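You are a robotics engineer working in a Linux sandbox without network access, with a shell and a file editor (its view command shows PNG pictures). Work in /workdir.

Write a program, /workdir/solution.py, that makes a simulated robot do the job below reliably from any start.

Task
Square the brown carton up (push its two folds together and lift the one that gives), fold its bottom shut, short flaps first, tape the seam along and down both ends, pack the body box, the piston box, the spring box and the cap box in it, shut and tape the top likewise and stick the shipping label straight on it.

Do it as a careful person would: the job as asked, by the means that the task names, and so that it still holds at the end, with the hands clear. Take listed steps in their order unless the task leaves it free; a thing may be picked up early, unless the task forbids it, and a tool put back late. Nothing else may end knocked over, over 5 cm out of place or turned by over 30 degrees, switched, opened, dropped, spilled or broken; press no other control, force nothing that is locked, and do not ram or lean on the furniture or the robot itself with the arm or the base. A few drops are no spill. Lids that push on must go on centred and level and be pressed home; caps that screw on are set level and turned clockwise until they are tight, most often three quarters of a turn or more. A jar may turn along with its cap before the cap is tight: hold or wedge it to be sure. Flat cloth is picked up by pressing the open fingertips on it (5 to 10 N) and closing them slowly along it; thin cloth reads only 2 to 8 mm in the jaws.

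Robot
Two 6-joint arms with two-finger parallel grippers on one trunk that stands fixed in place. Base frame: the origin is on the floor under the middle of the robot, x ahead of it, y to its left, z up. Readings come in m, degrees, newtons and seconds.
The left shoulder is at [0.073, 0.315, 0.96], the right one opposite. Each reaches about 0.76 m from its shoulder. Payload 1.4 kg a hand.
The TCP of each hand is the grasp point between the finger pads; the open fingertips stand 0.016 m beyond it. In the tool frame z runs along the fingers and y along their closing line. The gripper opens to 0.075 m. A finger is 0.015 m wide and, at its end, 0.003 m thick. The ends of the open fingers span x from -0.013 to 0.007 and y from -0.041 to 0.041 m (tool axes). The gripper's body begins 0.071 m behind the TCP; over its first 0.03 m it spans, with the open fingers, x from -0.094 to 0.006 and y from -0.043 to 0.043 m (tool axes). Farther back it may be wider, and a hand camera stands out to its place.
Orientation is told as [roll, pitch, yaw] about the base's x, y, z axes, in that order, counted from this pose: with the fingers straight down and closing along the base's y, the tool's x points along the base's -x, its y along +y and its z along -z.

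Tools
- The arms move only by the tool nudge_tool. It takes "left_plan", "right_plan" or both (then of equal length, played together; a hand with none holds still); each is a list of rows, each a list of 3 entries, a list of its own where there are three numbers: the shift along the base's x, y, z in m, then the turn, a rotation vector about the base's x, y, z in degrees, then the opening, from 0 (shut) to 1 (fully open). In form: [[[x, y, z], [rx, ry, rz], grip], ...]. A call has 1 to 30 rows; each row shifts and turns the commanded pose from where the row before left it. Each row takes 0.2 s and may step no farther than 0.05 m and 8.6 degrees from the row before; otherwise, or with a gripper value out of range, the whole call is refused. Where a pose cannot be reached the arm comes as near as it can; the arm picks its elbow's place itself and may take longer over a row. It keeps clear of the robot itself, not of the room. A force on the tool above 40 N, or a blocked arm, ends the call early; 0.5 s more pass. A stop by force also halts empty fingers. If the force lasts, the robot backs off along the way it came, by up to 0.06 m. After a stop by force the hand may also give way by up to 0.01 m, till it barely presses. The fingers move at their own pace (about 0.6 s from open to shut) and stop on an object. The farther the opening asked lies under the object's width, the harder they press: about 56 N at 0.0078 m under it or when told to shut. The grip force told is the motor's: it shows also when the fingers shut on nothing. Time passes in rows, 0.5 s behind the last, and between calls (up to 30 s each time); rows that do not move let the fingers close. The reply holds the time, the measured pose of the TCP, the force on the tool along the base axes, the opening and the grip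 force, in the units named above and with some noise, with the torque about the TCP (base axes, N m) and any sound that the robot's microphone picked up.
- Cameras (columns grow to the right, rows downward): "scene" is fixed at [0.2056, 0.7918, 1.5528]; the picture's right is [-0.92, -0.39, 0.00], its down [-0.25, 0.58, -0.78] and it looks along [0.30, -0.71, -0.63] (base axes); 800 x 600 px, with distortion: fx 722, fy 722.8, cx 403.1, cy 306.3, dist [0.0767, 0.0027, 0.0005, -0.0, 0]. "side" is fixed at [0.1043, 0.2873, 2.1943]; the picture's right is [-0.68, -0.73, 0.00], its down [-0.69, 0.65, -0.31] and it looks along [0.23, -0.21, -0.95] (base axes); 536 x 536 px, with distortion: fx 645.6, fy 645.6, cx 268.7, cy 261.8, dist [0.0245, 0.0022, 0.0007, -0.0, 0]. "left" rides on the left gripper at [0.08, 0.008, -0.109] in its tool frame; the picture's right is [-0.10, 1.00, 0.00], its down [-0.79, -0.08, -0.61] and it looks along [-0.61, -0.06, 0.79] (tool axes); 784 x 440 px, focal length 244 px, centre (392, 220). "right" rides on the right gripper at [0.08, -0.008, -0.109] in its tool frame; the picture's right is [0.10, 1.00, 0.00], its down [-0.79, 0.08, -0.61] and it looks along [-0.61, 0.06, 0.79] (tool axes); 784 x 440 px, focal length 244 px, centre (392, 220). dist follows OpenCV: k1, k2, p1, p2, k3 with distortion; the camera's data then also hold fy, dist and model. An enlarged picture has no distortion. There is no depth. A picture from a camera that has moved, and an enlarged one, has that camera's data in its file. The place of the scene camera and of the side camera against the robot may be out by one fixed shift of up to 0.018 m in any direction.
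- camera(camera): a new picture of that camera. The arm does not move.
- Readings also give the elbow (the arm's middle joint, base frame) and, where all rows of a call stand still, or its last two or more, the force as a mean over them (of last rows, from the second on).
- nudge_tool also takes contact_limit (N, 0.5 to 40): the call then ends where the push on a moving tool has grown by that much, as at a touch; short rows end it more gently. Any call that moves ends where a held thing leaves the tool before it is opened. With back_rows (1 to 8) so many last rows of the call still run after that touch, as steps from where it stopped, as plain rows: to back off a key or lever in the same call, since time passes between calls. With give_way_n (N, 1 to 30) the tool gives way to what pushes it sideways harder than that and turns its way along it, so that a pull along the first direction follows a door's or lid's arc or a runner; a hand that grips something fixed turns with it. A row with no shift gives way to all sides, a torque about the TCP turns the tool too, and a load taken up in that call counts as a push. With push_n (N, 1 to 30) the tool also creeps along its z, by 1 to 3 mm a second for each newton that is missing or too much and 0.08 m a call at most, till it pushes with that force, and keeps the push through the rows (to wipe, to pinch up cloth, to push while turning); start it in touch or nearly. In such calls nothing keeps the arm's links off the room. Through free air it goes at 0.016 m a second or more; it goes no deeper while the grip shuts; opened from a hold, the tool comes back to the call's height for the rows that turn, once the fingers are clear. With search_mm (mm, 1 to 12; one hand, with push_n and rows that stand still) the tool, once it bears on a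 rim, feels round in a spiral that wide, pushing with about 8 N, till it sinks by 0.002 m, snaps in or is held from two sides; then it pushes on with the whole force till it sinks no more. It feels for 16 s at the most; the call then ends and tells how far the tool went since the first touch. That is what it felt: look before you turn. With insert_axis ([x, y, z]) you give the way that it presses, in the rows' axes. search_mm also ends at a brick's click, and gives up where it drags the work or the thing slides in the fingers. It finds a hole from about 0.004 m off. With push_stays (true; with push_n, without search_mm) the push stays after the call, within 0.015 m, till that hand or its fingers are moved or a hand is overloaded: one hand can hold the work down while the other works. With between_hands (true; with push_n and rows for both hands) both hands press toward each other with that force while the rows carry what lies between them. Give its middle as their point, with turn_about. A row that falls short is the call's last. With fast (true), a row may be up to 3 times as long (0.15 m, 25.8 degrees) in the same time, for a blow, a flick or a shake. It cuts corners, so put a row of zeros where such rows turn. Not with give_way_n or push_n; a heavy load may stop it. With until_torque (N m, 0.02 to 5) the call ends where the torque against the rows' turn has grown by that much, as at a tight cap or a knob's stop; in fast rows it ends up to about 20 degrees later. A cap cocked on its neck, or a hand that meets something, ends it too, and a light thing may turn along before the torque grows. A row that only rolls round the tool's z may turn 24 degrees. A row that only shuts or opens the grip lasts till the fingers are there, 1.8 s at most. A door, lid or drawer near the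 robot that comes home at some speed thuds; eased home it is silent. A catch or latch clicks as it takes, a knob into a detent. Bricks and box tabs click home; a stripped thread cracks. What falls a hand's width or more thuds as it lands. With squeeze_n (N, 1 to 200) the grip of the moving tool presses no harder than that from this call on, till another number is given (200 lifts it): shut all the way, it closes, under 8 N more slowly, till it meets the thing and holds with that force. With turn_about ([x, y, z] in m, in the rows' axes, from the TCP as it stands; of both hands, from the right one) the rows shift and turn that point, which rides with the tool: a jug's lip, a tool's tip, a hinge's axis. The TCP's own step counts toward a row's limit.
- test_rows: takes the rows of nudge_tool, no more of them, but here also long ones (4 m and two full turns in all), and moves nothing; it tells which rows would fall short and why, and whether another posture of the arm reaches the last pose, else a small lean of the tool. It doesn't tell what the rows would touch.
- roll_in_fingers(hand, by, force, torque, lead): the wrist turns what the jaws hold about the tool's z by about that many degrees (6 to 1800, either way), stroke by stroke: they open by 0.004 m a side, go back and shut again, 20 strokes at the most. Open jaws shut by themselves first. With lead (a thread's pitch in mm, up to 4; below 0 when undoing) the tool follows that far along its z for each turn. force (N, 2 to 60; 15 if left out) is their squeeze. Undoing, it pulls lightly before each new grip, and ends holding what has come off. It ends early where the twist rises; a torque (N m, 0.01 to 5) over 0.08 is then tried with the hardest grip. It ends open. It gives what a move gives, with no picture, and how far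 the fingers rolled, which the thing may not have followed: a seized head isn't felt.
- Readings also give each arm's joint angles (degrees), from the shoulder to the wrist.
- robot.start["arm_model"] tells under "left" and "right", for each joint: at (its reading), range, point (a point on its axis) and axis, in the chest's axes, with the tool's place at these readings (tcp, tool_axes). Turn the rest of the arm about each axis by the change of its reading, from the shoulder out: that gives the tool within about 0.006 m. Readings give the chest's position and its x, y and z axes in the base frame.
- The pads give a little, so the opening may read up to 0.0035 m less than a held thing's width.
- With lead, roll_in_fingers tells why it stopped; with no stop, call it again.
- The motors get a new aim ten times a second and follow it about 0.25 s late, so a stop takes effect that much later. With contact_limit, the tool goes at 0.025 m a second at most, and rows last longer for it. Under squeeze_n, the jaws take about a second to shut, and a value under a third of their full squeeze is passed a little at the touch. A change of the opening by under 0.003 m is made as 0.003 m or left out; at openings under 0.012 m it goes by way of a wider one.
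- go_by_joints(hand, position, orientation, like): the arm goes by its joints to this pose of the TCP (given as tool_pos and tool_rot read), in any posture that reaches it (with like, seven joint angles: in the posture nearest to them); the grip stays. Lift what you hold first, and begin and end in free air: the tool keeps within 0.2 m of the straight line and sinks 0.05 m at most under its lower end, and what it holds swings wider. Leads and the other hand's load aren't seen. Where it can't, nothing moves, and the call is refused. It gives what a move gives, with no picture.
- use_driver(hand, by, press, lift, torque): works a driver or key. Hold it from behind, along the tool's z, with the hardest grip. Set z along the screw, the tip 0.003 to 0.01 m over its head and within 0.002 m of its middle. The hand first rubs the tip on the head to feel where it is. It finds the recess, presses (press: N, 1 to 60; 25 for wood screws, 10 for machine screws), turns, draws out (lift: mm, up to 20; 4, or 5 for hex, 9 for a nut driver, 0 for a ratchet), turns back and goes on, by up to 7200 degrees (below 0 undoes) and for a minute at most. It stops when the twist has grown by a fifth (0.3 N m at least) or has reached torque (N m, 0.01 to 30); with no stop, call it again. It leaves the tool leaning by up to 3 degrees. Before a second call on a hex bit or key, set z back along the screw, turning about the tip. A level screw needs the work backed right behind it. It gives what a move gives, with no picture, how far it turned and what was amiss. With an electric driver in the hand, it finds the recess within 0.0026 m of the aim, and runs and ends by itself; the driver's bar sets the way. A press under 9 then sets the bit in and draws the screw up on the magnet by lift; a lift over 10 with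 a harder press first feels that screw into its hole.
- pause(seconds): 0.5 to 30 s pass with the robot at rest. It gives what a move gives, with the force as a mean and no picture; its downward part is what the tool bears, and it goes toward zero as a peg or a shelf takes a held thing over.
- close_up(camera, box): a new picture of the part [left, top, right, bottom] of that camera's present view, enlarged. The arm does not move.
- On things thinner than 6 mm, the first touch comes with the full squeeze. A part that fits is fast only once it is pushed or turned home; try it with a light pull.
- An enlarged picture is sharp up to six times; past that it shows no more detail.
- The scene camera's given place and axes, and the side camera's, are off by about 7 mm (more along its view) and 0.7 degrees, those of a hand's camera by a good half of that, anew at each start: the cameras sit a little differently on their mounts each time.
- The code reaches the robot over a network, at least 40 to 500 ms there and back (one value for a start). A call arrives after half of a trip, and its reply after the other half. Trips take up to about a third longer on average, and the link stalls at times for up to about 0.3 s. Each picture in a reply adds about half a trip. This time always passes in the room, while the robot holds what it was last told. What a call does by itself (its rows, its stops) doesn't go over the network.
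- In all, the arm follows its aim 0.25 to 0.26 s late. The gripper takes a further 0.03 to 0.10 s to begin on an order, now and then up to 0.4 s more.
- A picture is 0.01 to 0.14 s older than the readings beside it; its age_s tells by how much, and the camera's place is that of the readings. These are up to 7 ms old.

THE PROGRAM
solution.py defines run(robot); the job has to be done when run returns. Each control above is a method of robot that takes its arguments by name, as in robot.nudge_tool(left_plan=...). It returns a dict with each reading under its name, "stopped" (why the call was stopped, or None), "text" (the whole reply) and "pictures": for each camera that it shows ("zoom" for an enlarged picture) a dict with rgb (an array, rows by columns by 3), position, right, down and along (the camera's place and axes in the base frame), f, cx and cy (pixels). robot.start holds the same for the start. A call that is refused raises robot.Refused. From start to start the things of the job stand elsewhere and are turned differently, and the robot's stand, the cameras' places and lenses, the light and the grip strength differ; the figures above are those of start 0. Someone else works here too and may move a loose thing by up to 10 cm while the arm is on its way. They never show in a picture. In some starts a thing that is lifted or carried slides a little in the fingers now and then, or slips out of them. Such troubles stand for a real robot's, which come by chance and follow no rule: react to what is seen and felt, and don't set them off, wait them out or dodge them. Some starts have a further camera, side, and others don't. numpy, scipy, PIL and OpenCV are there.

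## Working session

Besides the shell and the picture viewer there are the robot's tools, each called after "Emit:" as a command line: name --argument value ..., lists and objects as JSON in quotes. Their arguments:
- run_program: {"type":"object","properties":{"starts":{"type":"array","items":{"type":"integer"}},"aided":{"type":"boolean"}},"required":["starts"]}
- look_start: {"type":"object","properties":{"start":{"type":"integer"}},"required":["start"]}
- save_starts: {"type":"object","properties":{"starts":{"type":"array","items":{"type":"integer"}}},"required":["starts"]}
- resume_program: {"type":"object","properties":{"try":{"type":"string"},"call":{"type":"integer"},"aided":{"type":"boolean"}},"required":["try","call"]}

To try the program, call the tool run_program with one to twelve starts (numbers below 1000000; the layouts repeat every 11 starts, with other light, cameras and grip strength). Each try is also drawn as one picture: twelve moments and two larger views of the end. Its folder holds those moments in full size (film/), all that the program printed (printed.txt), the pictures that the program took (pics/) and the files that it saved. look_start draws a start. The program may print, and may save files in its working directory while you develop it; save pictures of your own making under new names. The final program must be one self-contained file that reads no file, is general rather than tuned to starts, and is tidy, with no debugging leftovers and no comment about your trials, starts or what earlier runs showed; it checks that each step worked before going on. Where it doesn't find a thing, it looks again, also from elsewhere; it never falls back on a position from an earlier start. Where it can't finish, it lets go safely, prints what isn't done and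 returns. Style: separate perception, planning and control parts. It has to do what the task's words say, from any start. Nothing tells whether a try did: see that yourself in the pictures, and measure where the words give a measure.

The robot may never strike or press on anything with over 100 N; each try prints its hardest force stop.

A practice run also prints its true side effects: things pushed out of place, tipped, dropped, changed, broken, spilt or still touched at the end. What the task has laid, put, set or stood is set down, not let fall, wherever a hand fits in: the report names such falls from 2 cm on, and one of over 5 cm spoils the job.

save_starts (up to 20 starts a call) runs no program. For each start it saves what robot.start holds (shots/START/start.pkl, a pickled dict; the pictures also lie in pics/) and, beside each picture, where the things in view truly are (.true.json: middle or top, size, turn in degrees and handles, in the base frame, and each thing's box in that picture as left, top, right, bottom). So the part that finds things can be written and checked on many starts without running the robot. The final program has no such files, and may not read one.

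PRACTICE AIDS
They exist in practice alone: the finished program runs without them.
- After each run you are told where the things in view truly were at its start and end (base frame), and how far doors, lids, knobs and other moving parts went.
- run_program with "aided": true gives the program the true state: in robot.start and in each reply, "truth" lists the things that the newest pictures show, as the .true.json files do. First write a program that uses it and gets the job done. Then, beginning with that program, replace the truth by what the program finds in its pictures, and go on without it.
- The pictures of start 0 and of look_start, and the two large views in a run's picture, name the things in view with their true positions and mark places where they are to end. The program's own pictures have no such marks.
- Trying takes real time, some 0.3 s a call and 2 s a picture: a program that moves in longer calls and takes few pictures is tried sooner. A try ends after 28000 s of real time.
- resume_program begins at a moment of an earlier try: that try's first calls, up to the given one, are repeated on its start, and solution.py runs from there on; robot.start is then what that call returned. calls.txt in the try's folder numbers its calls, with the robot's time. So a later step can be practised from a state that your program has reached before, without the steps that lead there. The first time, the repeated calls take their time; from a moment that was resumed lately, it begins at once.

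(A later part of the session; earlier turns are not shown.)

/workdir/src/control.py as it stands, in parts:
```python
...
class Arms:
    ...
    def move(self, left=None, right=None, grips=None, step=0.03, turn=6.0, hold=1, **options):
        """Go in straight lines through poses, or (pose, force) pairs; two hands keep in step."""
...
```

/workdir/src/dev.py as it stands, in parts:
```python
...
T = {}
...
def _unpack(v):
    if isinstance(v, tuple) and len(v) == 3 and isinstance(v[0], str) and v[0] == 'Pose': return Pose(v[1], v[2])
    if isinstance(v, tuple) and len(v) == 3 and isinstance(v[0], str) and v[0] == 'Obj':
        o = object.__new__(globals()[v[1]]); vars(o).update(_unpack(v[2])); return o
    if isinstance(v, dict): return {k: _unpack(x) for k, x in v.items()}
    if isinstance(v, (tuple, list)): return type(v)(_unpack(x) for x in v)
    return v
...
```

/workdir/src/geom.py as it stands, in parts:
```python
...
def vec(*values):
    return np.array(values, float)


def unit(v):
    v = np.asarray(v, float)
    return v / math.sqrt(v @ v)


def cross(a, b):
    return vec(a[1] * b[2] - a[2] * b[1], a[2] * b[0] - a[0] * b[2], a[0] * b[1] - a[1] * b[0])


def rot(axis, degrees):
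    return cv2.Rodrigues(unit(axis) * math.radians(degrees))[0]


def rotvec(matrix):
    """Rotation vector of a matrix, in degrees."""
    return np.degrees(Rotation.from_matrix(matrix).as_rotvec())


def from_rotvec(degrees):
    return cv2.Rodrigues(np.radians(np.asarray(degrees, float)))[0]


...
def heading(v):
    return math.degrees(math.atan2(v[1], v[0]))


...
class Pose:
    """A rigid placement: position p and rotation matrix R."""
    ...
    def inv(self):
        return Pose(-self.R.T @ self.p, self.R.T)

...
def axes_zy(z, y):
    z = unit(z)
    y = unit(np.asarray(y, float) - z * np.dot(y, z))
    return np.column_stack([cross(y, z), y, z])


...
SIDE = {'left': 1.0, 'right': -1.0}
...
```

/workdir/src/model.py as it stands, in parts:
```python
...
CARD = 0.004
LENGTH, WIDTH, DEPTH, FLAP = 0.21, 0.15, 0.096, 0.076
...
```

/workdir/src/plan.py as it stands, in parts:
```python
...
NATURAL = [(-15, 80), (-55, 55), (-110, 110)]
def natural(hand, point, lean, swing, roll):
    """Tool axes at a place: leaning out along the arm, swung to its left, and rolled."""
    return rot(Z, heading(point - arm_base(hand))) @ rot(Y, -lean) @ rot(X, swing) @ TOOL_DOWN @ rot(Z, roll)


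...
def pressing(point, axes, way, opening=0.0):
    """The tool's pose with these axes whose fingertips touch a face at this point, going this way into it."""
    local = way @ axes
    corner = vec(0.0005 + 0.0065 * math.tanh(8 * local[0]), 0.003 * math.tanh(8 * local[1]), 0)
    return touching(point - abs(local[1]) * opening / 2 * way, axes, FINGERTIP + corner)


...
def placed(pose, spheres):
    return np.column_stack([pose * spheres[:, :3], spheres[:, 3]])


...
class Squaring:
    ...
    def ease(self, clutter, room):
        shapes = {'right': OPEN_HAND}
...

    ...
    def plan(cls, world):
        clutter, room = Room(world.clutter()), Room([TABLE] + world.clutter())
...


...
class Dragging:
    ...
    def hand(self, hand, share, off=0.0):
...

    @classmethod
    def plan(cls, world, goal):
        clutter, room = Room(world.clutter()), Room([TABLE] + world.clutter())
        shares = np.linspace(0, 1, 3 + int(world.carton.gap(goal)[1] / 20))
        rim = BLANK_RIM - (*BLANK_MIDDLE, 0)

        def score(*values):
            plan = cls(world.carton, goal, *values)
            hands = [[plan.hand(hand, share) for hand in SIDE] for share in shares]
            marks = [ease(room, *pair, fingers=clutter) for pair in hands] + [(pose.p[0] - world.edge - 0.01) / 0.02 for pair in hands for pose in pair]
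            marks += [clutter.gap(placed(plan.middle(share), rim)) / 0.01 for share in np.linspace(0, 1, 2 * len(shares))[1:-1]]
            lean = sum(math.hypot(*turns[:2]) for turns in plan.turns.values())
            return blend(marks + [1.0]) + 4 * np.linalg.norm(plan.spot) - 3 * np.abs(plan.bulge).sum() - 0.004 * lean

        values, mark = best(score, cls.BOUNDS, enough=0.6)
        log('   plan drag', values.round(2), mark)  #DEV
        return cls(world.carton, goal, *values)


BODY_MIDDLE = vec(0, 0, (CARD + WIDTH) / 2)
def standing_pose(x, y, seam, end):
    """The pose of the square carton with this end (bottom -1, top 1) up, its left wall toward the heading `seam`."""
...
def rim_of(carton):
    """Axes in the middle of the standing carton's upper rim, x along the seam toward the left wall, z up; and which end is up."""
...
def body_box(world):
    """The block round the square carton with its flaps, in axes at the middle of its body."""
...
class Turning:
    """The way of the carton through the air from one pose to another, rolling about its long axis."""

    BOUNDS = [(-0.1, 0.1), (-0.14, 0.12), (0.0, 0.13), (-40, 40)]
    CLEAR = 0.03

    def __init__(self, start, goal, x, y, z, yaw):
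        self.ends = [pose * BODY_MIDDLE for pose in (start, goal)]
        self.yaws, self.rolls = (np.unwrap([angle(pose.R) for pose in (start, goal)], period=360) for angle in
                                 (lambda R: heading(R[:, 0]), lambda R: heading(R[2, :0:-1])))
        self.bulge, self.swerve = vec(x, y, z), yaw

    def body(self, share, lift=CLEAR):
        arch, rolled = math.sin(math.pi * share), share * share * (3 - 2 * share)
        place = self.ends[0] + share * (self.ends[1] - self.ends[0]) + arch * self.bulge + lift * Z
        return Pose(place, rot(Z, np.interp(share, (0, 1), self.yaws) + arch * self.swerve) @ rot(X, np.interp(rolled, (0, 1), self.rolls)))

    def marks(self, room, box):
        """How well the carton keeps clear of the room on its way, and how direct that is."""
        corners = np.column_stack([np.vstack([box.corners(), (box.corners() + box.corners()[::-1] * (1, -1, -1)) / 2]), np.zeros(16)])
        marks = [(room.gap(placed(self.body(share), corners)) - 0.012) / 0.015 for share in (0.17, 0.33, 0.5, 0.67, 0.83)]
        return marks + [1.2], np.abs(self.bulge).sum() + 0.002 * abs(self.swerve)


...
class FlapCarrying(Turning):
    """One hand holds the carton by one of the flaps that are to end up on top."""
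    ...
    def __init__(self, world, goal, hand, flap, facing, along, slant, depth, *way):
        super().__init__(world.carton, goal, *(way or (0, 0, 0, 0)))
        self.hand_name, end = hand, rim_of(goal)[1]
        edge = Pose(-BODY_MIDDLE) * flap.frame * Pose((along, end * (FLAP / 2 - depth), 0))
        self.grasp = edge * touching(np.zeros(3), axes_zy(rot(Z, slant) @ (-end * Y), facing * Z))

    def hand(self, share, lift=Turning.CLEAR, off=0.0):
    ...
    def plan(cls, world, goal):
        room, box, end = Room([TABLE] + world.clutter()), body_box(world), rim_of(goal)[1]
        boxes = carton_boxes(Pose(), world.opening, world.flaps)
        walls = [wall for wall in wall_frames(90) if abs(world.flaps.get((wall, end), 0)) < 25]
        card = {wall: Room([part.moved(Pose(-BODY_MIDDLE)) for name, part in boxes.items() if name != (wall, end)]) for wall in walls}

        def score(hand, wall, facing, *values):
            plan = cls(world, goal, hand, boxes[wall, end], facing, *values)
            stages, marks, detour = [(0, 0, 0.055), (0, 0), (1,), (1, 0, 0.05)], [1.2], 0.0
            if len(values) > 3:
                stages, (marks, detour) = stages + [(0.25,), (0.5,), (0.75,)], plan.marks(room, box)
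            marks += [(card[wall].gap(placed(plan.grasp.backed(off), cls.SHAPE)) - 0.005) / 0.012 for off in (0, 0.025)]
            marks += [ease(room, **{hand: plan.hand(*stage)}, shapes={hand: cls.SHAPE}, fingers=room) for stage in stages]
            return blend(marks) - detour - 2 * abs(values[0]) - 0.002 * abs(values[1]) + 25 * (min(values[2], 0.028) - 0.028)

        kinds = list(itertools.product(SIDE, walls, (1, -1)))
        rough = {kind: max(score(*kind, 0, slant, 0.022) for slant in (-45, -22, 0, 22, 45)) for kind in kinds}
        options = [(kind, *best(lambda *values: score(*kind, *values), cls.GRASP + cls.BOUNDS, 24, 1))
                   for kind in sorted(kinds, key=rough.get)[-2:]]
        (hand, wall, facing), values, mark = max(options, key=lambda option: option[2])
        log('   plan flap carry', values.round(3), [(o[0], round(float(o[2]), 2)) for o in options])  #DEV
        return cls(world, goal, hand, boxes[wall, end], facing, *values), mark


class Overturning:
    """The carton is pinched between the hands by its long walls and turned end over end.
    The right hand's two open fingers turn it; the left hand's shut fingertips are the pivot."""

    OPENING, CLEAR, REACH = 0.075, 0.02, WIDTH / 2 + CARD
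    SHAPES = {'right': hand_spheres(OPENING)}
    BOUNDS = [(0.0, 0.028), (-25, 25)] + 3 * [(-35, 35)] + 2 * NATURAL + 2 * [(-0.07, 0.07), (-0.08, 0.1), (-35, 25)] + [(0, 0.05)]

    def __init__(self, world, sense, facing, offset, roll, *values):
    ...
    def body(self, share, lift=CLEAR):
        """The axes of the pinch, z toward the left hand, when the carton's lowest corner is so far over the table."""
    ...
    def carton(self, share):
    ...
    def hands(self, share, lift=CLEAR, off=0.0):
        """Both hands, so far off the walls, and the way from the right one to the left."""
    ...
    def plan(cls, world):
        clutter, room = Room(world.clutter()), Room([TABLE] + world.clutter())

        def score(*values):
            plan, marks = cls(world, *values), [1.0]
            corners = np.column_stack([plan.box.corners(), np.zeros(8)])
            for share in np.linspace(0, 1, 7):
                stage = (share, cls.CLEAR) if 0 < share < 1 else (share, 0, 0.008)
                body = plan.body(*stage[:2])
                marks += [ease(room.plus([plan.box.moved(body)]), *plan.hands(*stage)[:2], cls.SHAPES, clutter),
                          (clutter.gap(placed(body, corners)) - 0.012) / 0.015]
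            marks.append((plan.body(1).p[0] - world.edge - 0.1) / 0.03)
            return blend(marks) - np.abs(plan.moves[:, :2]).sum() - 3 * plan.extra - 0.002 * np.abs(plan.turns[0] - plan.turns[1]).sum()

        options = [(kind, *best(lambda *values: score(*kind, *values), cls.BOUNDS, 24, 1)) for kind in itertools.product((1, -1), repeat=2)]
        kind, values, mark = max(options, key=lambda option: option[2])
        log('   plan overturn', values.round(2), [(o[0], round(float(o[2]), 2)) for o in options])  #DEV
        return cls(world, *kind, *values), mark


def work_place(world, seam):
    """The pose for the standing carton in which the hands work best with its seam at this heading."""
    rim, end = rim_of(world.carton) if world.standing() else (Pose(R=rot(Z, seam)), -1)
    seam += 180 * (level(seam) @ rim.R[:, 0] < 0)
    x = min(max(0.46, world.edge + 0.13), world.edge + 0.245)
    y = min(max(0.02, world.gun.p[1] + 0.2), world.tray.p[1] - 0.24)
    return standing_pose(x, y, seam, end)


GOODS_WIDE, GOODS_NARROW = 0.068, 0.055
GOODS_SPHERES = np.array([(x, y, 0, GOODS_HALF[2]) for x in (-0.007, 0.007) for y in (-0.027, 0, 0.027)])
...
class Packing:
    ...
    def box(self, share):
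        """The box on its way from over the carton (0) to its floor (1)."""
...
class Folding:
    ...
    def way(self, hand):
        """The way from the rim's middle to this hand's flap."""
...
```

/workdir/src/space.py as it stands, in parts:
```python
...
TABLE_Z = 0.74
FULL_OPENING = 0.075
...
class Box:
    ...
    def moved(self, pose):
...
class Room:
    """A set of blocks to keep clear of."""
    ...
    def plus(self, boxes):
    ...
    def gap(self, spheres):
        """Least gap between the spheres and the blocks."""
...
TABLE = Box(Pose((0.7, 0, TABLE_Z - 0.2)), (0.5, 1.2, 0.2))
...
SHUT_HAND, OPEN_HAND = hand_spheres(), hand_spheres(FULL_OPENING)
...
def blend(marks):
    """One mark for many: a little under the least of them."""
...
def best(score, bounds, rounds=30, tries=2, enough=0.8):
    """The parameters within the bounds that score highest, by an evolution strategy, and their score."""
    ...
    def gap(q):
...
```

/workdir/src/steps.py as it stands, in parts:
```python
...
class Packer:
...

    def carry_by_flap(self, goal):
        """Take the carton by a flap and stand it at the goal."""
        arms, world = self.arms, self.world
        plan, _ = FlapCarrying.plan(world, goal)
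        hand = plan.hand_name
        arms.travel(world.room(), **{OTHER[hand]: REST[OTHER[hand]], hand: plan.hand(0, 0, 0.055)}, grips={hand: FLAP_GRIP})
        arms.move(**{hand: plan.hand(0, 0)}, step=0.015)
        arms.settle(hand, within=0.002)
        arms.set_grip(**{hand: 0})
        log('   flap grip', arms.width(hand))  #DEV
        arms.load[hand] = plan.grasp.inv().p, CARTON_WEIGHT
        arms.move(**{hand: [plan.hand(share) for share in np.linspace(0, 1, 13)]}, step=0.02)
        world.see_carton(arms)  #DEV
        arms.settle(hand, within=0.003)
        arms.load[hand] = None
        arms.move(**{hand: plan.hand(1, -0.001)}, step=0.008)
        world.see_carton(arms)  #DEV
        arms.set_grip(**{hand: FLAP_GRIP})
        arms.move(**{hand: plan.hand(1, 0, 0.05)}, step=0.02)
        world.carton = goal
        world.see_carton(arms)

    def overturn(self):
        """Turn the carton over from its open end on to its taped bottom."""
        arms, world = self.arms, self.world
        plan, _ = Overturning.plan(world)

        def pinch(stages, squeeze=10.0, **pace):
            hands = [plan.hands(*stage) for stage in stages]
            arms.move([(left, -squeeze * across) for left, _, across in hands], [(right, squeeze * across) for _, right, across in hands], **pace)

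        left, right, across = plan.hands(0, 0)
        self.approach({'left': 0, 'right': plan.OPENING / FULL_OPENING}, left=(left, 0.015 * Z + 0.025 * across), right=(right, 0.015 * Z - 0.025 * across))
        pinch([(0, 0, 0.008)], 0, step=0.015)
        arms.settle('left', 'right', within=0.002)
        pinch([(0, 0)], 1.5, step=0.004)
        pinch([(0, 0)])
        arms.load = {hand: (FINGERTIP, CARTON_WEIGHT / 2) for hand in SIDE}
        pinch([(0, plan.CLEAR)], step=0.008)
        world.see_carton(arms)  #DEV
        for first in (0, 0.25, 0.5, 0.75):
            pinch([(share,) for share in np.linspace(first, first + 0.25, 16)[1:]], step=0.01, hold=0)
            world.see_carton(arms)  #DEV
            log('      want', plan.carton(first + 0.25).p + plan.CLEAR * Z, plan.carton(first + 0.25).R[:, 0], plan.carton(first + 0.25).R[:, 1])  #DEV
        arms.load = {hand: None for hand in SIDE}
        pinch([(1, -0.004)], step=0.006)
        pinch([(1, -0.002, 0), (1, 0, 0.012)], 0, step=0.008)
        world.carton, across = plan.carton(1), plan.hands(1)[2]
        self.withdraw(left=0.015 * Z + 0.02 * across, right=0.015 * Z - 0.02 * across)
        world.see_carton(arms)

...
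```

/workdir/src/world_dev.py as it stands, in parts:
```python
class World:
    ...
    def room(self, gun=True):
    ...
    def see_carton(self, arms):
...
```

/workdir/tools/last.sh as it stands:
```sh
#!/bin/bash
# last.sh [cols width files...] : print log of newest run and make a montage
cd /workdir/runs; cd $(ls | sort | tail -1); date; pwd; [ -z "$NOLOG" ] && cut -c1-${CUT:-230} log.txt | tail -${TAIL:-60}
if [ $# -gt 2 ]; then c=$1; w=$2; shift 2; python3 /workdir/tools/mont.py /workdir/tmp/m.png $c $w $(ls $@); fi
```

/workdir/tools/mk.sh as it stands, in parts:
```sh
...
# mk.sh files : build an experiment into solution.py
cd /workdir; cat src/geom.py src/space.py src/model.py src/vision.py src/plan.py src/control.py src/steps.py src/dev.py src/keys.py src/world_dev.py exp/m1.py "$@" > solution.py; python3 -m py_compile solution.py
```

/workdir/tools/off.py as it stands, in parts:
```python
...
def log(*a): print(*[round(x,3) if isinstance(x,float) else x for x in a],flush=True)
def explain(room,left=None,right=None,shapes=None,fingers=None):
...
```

```bash
cd /workdir && TAIL=300 CUT=150 tools/last.sh 2 600 'z*.png' | grep -v -e put_gun -e settle -e take_gun -e 'plan ' -e take_goo | sed 's/open 88//; s/kb=90 fb=90 lb=90 rb=90//; s/ n [0-9]* fit.*//' | head -130
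```

```text
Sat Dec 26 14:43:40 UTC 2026
/workdir/runs/041_start5
261 approach t463 L 519 122 880 e -3 1 -2/-0 0 0 F -1 -0 -0 w0 | R 441 -108 878 e 1 -3 -0/-0 0 -0 F 2 1 -0 w75
262 pinch t464 L 513 106 864 e -2 2 -3/0 1 0 F 1 -0 0 w0 | R 444 -92 860 e -2 -3 -3/-0 0 0 F 1 -1 1 w75
266 pinch t467 L 511 92 870 e -1 -5 3/-1 -0 -1 F -1 2 0 w0 | R 450 -80 865 e 1 2 2/0 -0 0 F -2 -2 0 w75
267 pinch t469 L 510 89 871 e -3 -8 4/-1 0 -1 F 3 8 -0 w0 | R 450 -78 866 e 2 4 3/1 -1 0 F -4 -9 0 w75
268 pinch t470 L 507 90 887 e -5 -7 -1/-1 0 -1 F 2 9 -1 w0 | R 451 -78 889 e 2 4 6/1 -2 0 F -4 -9 -1 w75
   carton [ 0.452 -0.062  0.885] x [ 0.94 -0.35  0.  ] y [-0.02 -0.05 -1.  ]  
270 pinch t474 L 524 118 937 e -5 -6 -2/-0 0 -1 F 1 8 -2 w0 | R 502 -59 933 e 2 4 3/-0 -1 -0 F -3 -9 1 w75
   carton [ 0.506 -0.044  0.933] x [ 0.9  -0.13 -0.41] y [-0.41  0.01 -0.91]  
      want [ 0.508 -0.045  0.934] [ 0.699 -0.105 -0.707] [-0.699  0.105 -0.707]
272 pinch t478 L 535 137 896 e 4 -5 7/-0 -2 -1 F 1 9 -1 w0 | R 525 -40 886 e -8 7 4/0 -0 2 F 0 -8 1 w75
   carton [ 0.533 -0.026  0.884] x [ 0.35 -0.01 -0.94] y [-0.93  0.05 -0.35]  
      want [ 0.539 -0.028  0.882] [ 0. -0. -1.] [-1.     0.003 -0.   ]
274 pinch t482 L 517 147 895 e 0 -6 2/-1 -0 -1 F 1 8 0 w0 | R 530 -31 896 e -4 6 8/1 -0 2 F 1 -9 0 w75
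   carton [ 0.531 -0.017  0.885] x [ 0.27 -0.04 -0.96] y [-0.96 -0.04 -0.27]  
      want [ 0.537 -0.017  0.883] [-0.705 -0.049 -0.707] [-0.706 -0.048  0.707]
276 pinch t485 L 497 151 834 e 5 -7 11/-2 -2 -1 F -0 8 3 w0 | R 513 -27 825 e -1 4 4/1 0 0 F -2 -9 -1 w75
   carton [ 0.525 -0.012  0.848] x [-0.    0.03 -1.  ] y [-1.   -0.08  0.  ]  
      want [ 0.513 -0.012  0.812] [-0.996 -0.087 -0.   ] [-0.  0.  1.]
278 pinch t487 L 495 151 808 e 3 -6 9/-2 -1 -1 F 1 8 2 w0 | R 511 -27 798 e -3 4 1/1 1 0 F -0 -8 0 w75
279 pinch t489 L 494 170 803 e 3 0 0/0 -0 -0 F 0 -0 -0 w0 | R 515 -43 799 e -1 0 -2/-0 0 1 F -0 -0 -1 w75
280 withdraw t491 L 492 189 819 e 2 -1 1/-0 -1 -0 F -0 -0 0 w0 | R 518 -57 820 e -0 0 -1/-0 -0 1 F -2 0 1 w75
   carton [ 0.525 -0.012  0.848] x [-0.    0.03 -1.  ] y [-1.   -0.08  0.  ]  
== checkpoint over call 281ls: cannot access 'z*.png': No such file or directory
Traceback (most recent call last):
AttributeError: '_idat' object has no attribute 'fileno'

During handling of the above exception, another exception occurred:

Traceback (most recent call last):
  File "/workdir/tools/mont.py", line 15, in <module>
    W.save(out)
    ~~~~~~^^^^^
ValueError: cannot write empty image
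```

View /workdir/tmp/m.png

```bash
cd /workdir && cat > tmp/q2.py <<'E'
exec(open('/workdir/tools/off.py').read())
S=_unpack(pickle.load(open('/workdir/runs/040_start5/cp_ready.pkl','rb'))); P=S['state']['packer']; world=P.world; plan=P.plan
for s in np.linspace(0,1,9):
    L,R,a=plan.hands(s); body=plan.body(s); room=Room([plan.box.moved(body)])
    sl,sr=placed(L,SHUT_HAND),placed(R,OPEN_HAND)
    print(round(s,2),'left z in body',(body.R.T@L.R[:,2]).round(2),'normal in tool',(L.R.T@-a).round(2),[round(1000*room.gap(sl[i:i+1])) for i in range(9,25)],[round(1000*room.gap(sr[i:i+1])) for i in range(9,17)])
E
python3 tmp/q2.py; ls runs/041_start5/film
```

```text
0.0 left z in body [ 0.38  0.5  -0.78] normal in tool [ 0.25 -0.57  0.78] [3, 9, 24, 34, 50, 54, 69, 82, 1, 8, 21, 30, 37, 42, 56, 69] [3, 6, 19, 13, 41, 20, 30, 45]
0.12 left z in body [ 0.51  0.34 -0.79] normal in tool [ 0.18 -0.59  0.79] [2, 9, 24, 32, 50, 51, 65, 78, 1, 7, 20, 29, 37, 39, 54, 69] [2, 7, 24, 22, 49, 34, 41, 54]
0.25 left z in body [ 0.59  0.15 -0.8 ] normal in tool [ 0.12 -0.59  0.8 ] [2, 8, 23, 30, 49, 48, 62, 76, 1, 7, 20, 27, 36, 37, 50, 66] [0, 8, 26, 29, 52, 45, 54, 66]
0.38 left z in body [ 0.6  -0.05 -0.8 ] normal in tool [ 0.06 -0.6   0.8 ] [1, 7, 22, 28, 48, 46, 58, 70, 0, 6, 19, 25, 35, 34, 44, 56] [1, 10, 28, 36, 54, 55, 69, 83]
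0.5 left z in body [ 0.54 -0.26 -0.8 ] normal in tool [ 0.01 -0.6   0.8 ] [1, 7, 22, 27, 48, 44, 54, 62, 0, 6, 18, 23, 35, 32, 40, 46] [2, 11, 28, 41, 53, 62, 81, 97]
0.62 left z in body [ 0.41 -0.44 -0.79] normal in tool [-0.02 -0.61  0.79] [1, 7, 22, 26, 47, 42, 52, 59, 0, 5, 18, 22, 34, 30, 38, 43] [2, 11, 28, 42, 53, 62, 83, 99]
0.75 left z in body [ 0.22 -0.58 -0.79] normal in tool [-0.04 -0.62  0.79] [1, 6, 21, 25, 47, 41, 50, 56, 0, 5, 17, 21, 33, 29, 35, 40] [2, 12, 28, 42, 52, 63, 84, 101]
0.88 left z in body [-0.03 -0.63 -0.78] normal in tool [-0.06 -0.63  0.78] [1, 6, 21, 24, 46, 40, 49, 55, 0, 5, 17, 20, 32, 28, 34, 38] [3, 12, 27, 43, 51, 63, 85, 103]
1.0 left z in body [-0.28 -0.58 -0.76] normal in tool [-0.07 -0.64  0.76] [1, 6, 20, 24, 46, 39, 48, 53, 0, 5, 17, 20, 32, 26, 32, 36] [3, 12, 27, 43, 49, 64, 86, 105]
00_430s.png
01_430s.png
02_463s.png
03_463s.png
04_463s.png
05_463s.png
06_487s.png
07_487s.png
08_487s.png
09_487s.png
10_491s.png
11_491s.png
```

```bash
cd /workdir && python3 - <<'E'
p='src/plan.py'; s=open(p).read()
a=s.index('class Overturning'); b=s.index('def work_place')
s=s[:a]+'''class Tipping:
    """The carton is pinched between the hands by its long walls and turned on to its far end, open toward the robot.
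    The right hand's fingers are spread, the left hand's are shut, and both turn with the carton."""

    CLEAR, REACH = 0.015, WIDTH / 2 + CARD
    SHAPES = {'right': OPEN_HAND}
    BOUNDS = [(-60, 60)] + 2 * [(-35, 35)] + 2 * NATURAL + 2 * [(-0.07, 0.09), (-0.06, 0.08), (-25, 25)]

    def __init__(self, world, roll, *values):
        self.leans, self.turns, self.moves = values[:2], np.reshape(values[2:8], (2, 3)), np.reshape(values[8:], (2, 3))
        self.axle = Pose(BODY_MIDDLE + 0.012 * Y, axes_zy(Z * np.sign(world.carton.R[1, 2]), Y))
        self.start, self.roll = world.carton * self.axle, roll + 90
        self.box = body_box(world).moved(self.axle.inv() * Pose(BODY_MIDDLE))

    def body(self, share, lift=CLEAR):
        """The axes of the pinch, z toward the left hand, when the carton's lowest corner is so far over the table."""
        x, y, yaw = share * self.moves[0] + math.sin(math.pi * share) * self.moves[1]
        axes = rot(Z, yaw) @ self.start.R @ rot(Z, 90 * share)
        return Pose((self.start.p[0] + x, self.start.p[1] + y, TABLE_Z - (self.box.corners() @ axes[2]).min() + lift), axes)

    def hands(self, share, lift=CLEAR, off=0.0):
        """Both hands, so far off the walls, and the way from the right one to the left."""
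        body, reach = self.body(share, lift), self.REACH + off
        pivot, across = body * (reach * Z), body.R[:, 2]
        axes = natural('left', pivot, *((1 - share) * self.turns[0] + share * self.turns[1]))
        grip = rot(Z, self.roll) @ rot(Y, np.interp(share, (0, 1), self.leans))
        return pressing(pivot, axes, -across), body * pressing(-reach * Z, grip, Z), across

    @classmethod
    def plan(cls, world):
        clutter, room = Room(world.clutter()), Room([TABLE] + world.clutter())

        def score(*values):
            plan, marks, left = cls(world, *values), [1.0], []
            corners = np.column_stack([plan.box.corners(), np.zeros(8)])
            for share in np.linspace(0, 1, 5):
                stage = (share, cls.CLEAR) if 0 < share < 1 else (share, 0, 0.008)
                body, hands = plan.body(*stage[:2]), plan.hands(*stage)[:2]
                left.append(body.R.T @ hands[0].R)
                marks += [ease(room.plus([plan.box.moved(body)]), *hands, cls.SHAPES, clutter),
                          (clutter.gap(placed(body, corners)) - 0.012) / 0.015]
            rubbing = sum(abs(rotvec(b @ a.T)[2]) for a, b in zip(left, left[1:]))
            marks.append((plan.body(1).p[0] - world.edge - 0.15) / 0.03)
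            return blend(marks) - 0.02 * rubbing - np.abs(plan.moves[1, :2]).sum() + plan.moves[0, 0] - 0.004 * abs(values[1] - values[2])

        values, mark = best(score, cls.BOUNDS, 30, 2, 0.2)
        log('   plan tip', values.round(2), mark)  #DEV
        return cls(world, *values), mark


'''+s[b:]
a=s.index('        self.yaws, self.rolls'); b=s.index('    def marks(self, room, box)')
s=s[:a]+'''        up = start.R @ goal.R[2]
        self.axes, self.tip = start.R, unit(cross(up, Z) + 1e-9) * math.degrees(math.acos(min(1.0, up[2])))
        self.yaw = heading((goal.R @ (from_rotvec(self.tip) @ start.R).T)[:, 0])
        self.bulge, self.swerve = vec(x, y, z), swerve

    def body(self, share, lift=CLEAR):
        arch, tipped = math.sin(math.pi * share), share * share * (3 - 2 * share)
        place = self.ends[0] + share * (self.ends[1] - self.ends[0]) + arch * self.bulge + lift * Z
        return Pose(place, rot(Z, share * self.yaw + arch * self.swerve) @ from_rotvec(tipped * self.tip) @ self.axes)

'''+s[b:]
s=s.replace("def __init__(self, start, goal, x, y, z, yaw):","def __init__(self, start, goal, x, y, z, swerve):")
s=s.replace('"""The way of the carton through the air from one pose to another, rolling about its long axis."""','"""The way of the carton through the air from one pose to another."""')
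s=s.replace("""    def plan(cls, world, goal):
        room, box, end = Room([TABLE] + world.clutter()), body_box(world), rim_of(goal)[1]""","""    def plan(cls, world, x, y, seam, end):
        room, box = Room([TABLE] + world.clutter()), body_box(world)""")
s=s.replace("""        def score(hand, wall, facing, *values):
            plan = cls(world, goal, hand, boxes[wall, end], facing, *values)
""","""        def way(half_turn, hand, wall, *values):
            return cls(world, standing_pose(x, y, seam + half_turn, end), hand, boxes[wall, end], *values)

        def score(half_turn, hand, wall, facing, *values):
            plan = way(half_turn, hand, wall, facing, *values)
""")
s=s.replace("kinds = list(itertools.product(SIDE, walls, (1, -1)))","kinds = list(itertools.product((0, 180), SIDE, walls, (1, -1)))")
s=s.replace("""        (hand, wall, facing), values, mark = max(options, key=lambda option: option[2])""","""        kind, values, mark = max(options, key=lambda option: option[2])""")
s=s.replace("return cls(world, goal, hand, boxes[wall, end], facing, *values), mark","return way(*kind, *values), mark")
s=s.replace("        self.hand_name, end = hand, rim_of(goal)[1]\n","        self.hand_name, self.goal, end = hand, goal, rim_of(goal)[1]\n")
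s=s.replace("return blend(marks) - detour - 2 * abs(values[0])","return blend(marks) - detour - 0.002 * abs(plan.yaw) - 2 * abs(values[0])")
a=s.index('def work_place'); b=s.index('GOODS_WIDE, GOODS_NARROW')
s=s[:a]+'''def work_place(world):
    """Where the middle of the standing carton is to be."""
    return min(max(0.46, world.edge + 0.13), world.edge + 0.245), min(max(0.02, world.gun.p[1] + 0.2), world.tray.p[1] - 0.24)


'''+s[b:]
open(p,'w').write(s)

p='src/steps.py'; s=open(p).read()
s=s.replace("def carry_by_flap(self, goal):","def carry_by_flap(self, *place):").replace('"""Take the carton by a flap and stand it at the goal."""','"""Take the carton by a flap and stand it at a place (x, y, heading of the seam, upper end)."""')
s=s.replace("FlapCarrying.plan(world, goal)","FlapCarrying.plan(world, *place)")
s=s.replace("""        arms.move(**{hand: plan.hand(1, 0, 0.05)}, step=0.02)
        world.carton = goal""","""        arms.move(**{hand: plan.hand(1, 0, 0.05)}, step=0.02)
        world.carton = plan.goal""")
s=s.replace('''    def overturn(self):
        """Turn the carton over from its open end on to its taped bottom."""''','''    def tip_over(self):
        """Lay the carton from its open end on to a short wall."""''').replace("Overturning.plan","Tipping.plan").replace("'right': plan.OPENING / FULL_OPENING}, left=(left, 0.015","'right': 1}, left=(left, 0.015")
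a=s.index("        for first in (0, 0.25"); b=s.index("        arms.load = {hand: None for hand in SIDE}")
s=s[:a]+'''        for first in (0, 0.5):
            pinch([(share,) for share in np.linspace(first, first + 0.5, 16)[1:]], step=0.01, hold=0)
            world.see_carton(arms)  #DEV
            c = plan.body(first + 0.5) * plan.axle.inv(); log('      want', c.p, c.R[:, 0], c.R[:, 1])  #DEV
'''+s[b:]
s=s.replace("world.carton, across = plan.carton(1), plan.hands(1)[2]","world.carton, across = plan.body(1, 0) * plan.axle.inv(), plan.hands(1)[2]")
open(p,'w').write(s)
E
cat > tmp/q2.py <<'E'
exec(open('/workdir/tools/off.py').read())
S=_unpack(pickle.load(open('/workdir/runs/039_start5/cp_taped.pkl','rb'))); world=S['state']['packer'].world
import time
t=time.time()
plan,m=Tipping.plan(world); print(time.time()-t)
room=Room([TABLE]+world.clutter())
for s in np.linspace(0,1,5):
    st=(s,0.015 if 0<s<1 else 0)
    explain(room.plus([plan.box.moved(plan.body(*st))]),*plan.hands(*st)[:2],plan.SHAPES)
world.carton=plan.body(1,0)*plan.axle.inv(); print(world.carton*BODY_MIDDLE)
t=time.time(); plan,m=FlapCarrying.plan(world,0.44,0.06,76,1); print(time.time()-t,plan.yaw)
for s in np.linspace(0,1,5): explain(room,**{plan.hand_name:plan.hand(s)})
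E
python3 tmp/q2.py
```

```text
   plan tip [-23.    33.92  32.29  47.59 -45.8   37.88  59.77 -55.   -94.35   0.06  -0.01 -16.63   0.01  -0.     2.45] 0.62
5.849508762359619
      l q[10, 37, 100, 11, 34, -57] m32 room30(3) | r q[23, 19, 135, -28, 63, -45] m40 room28(2) arms167
      l q[9, 42, 81, 23, 31, -26] m29 room37(1) | r q[17, 20, 113, 3, 50, -34] m48 room28(2) arms164
      l q[7, 54, 62, 30, 27, 5] m25 room44(1) | r q[12, 29, 97, 19, 38, -23] m36 room29(2) arms166
      l q[6, 64, 52, 29, 24, 36] m22 room29(8) | r q[9, 39, 91, 18, 27, -6] m25 room29(2) arms168
      l q[6, 76, 47, 21, 21, 67] m19 room21(8) | r q[7, 50, 99, -15, 18, 28] m16 room26(8) arms168
[ 0.553 -0.013  0.849]
   plan flap carry [  0.001 -37.215   0.034  -0.002   0.002   0.059  18.543] [((180, 'right', 'front', -1), 0.24), ((180, 'right', 'left', 1), 0.85)]
3.3830533027648926 -67.36129522493539
      r q[58, 41, 106, -55, 147, -90] m28 room101(-4) 
      r q[58, 31, 92, -10, 148, -62] m30 room111(-7) 
      r q[50, 38, 53, 49, 131, -22] m32 room164(-7) 
      r q[39, 31, 66, 51, 114, 10] m37 room189(-7) 
      r q[44, 22, 95, 41, 120, 51] m47 room118(8) 
```

```bash
cd /workdir; wc -l src/*.py exp/m1.py exp/a8.py; cat exp/a8.py; cat exp/m1.py
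```

```text
   198 src/control.py
    89 src/dev.py
   205 src/geom.py
    10 src/keys.py
    49 src/model.py
   638 src/plan.py
   188 src/space.py
   414 src/steps.py
   189 src/vision.py
    70 src/world_dev.py
    19 exp/m1.py
     8 exp/a8.py
  2077 total
def run(robot):
    P, arms, world, cp = begin(robot, ('039_start5', 'taped'))
    try:
        P.overturn(); cp('over')
        P.carry_by_flap(work_place(world, 76).shifted((-0.03, 0.035, 0))); cp('placed')
        P.pack_all(); cp('packed')
    except (Failed, AssertionError) as e:
        log('!! FAILED', e)
def begin(robot, resume=None):
    robot = Counted(robot); arms = Arms(robot)
    if resume:
        S = restore(*resume, arms); P = S['packer']; P.arms = arms
    else:
        n = which(robot); world = World(n); P = Packer(arms, world)
        if n % 11 in World.OFFSETS: arms.offset = dict(zip(SIDE, map(np.array, World.OFFSETS[n % 11])))
    WORLD.append(P.world)
    def cp(name):
        del P.arms; checkpoint(name, arms, {'packer': P}); P.arms = arms
    return P, arms, P.world, cp
def peek(P, hand, target, eye, name, radius=0.09):
    arms = P.arms
    arms.travel(P.world.room(), **{hand: plan_look(P.world.room(), hand, target, eye, arms.shape(hand))})
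    _CAMS[hand] = arms.picture(hand); zoom(arms, hand, target, radius, name)
def peek_tape(P):
    rim = rim_of(P.world.carton)[0]
    peek(P, 'left', rim * vec(0.11, 0, -0.02), rim * vec(0.22, -0.10, 0.08), 'near')
    peek(P, 'left', rim * vec(-0.11, 0, -0.02), rim * vec(-0.19, -0.14, 0.08), 'far')
```

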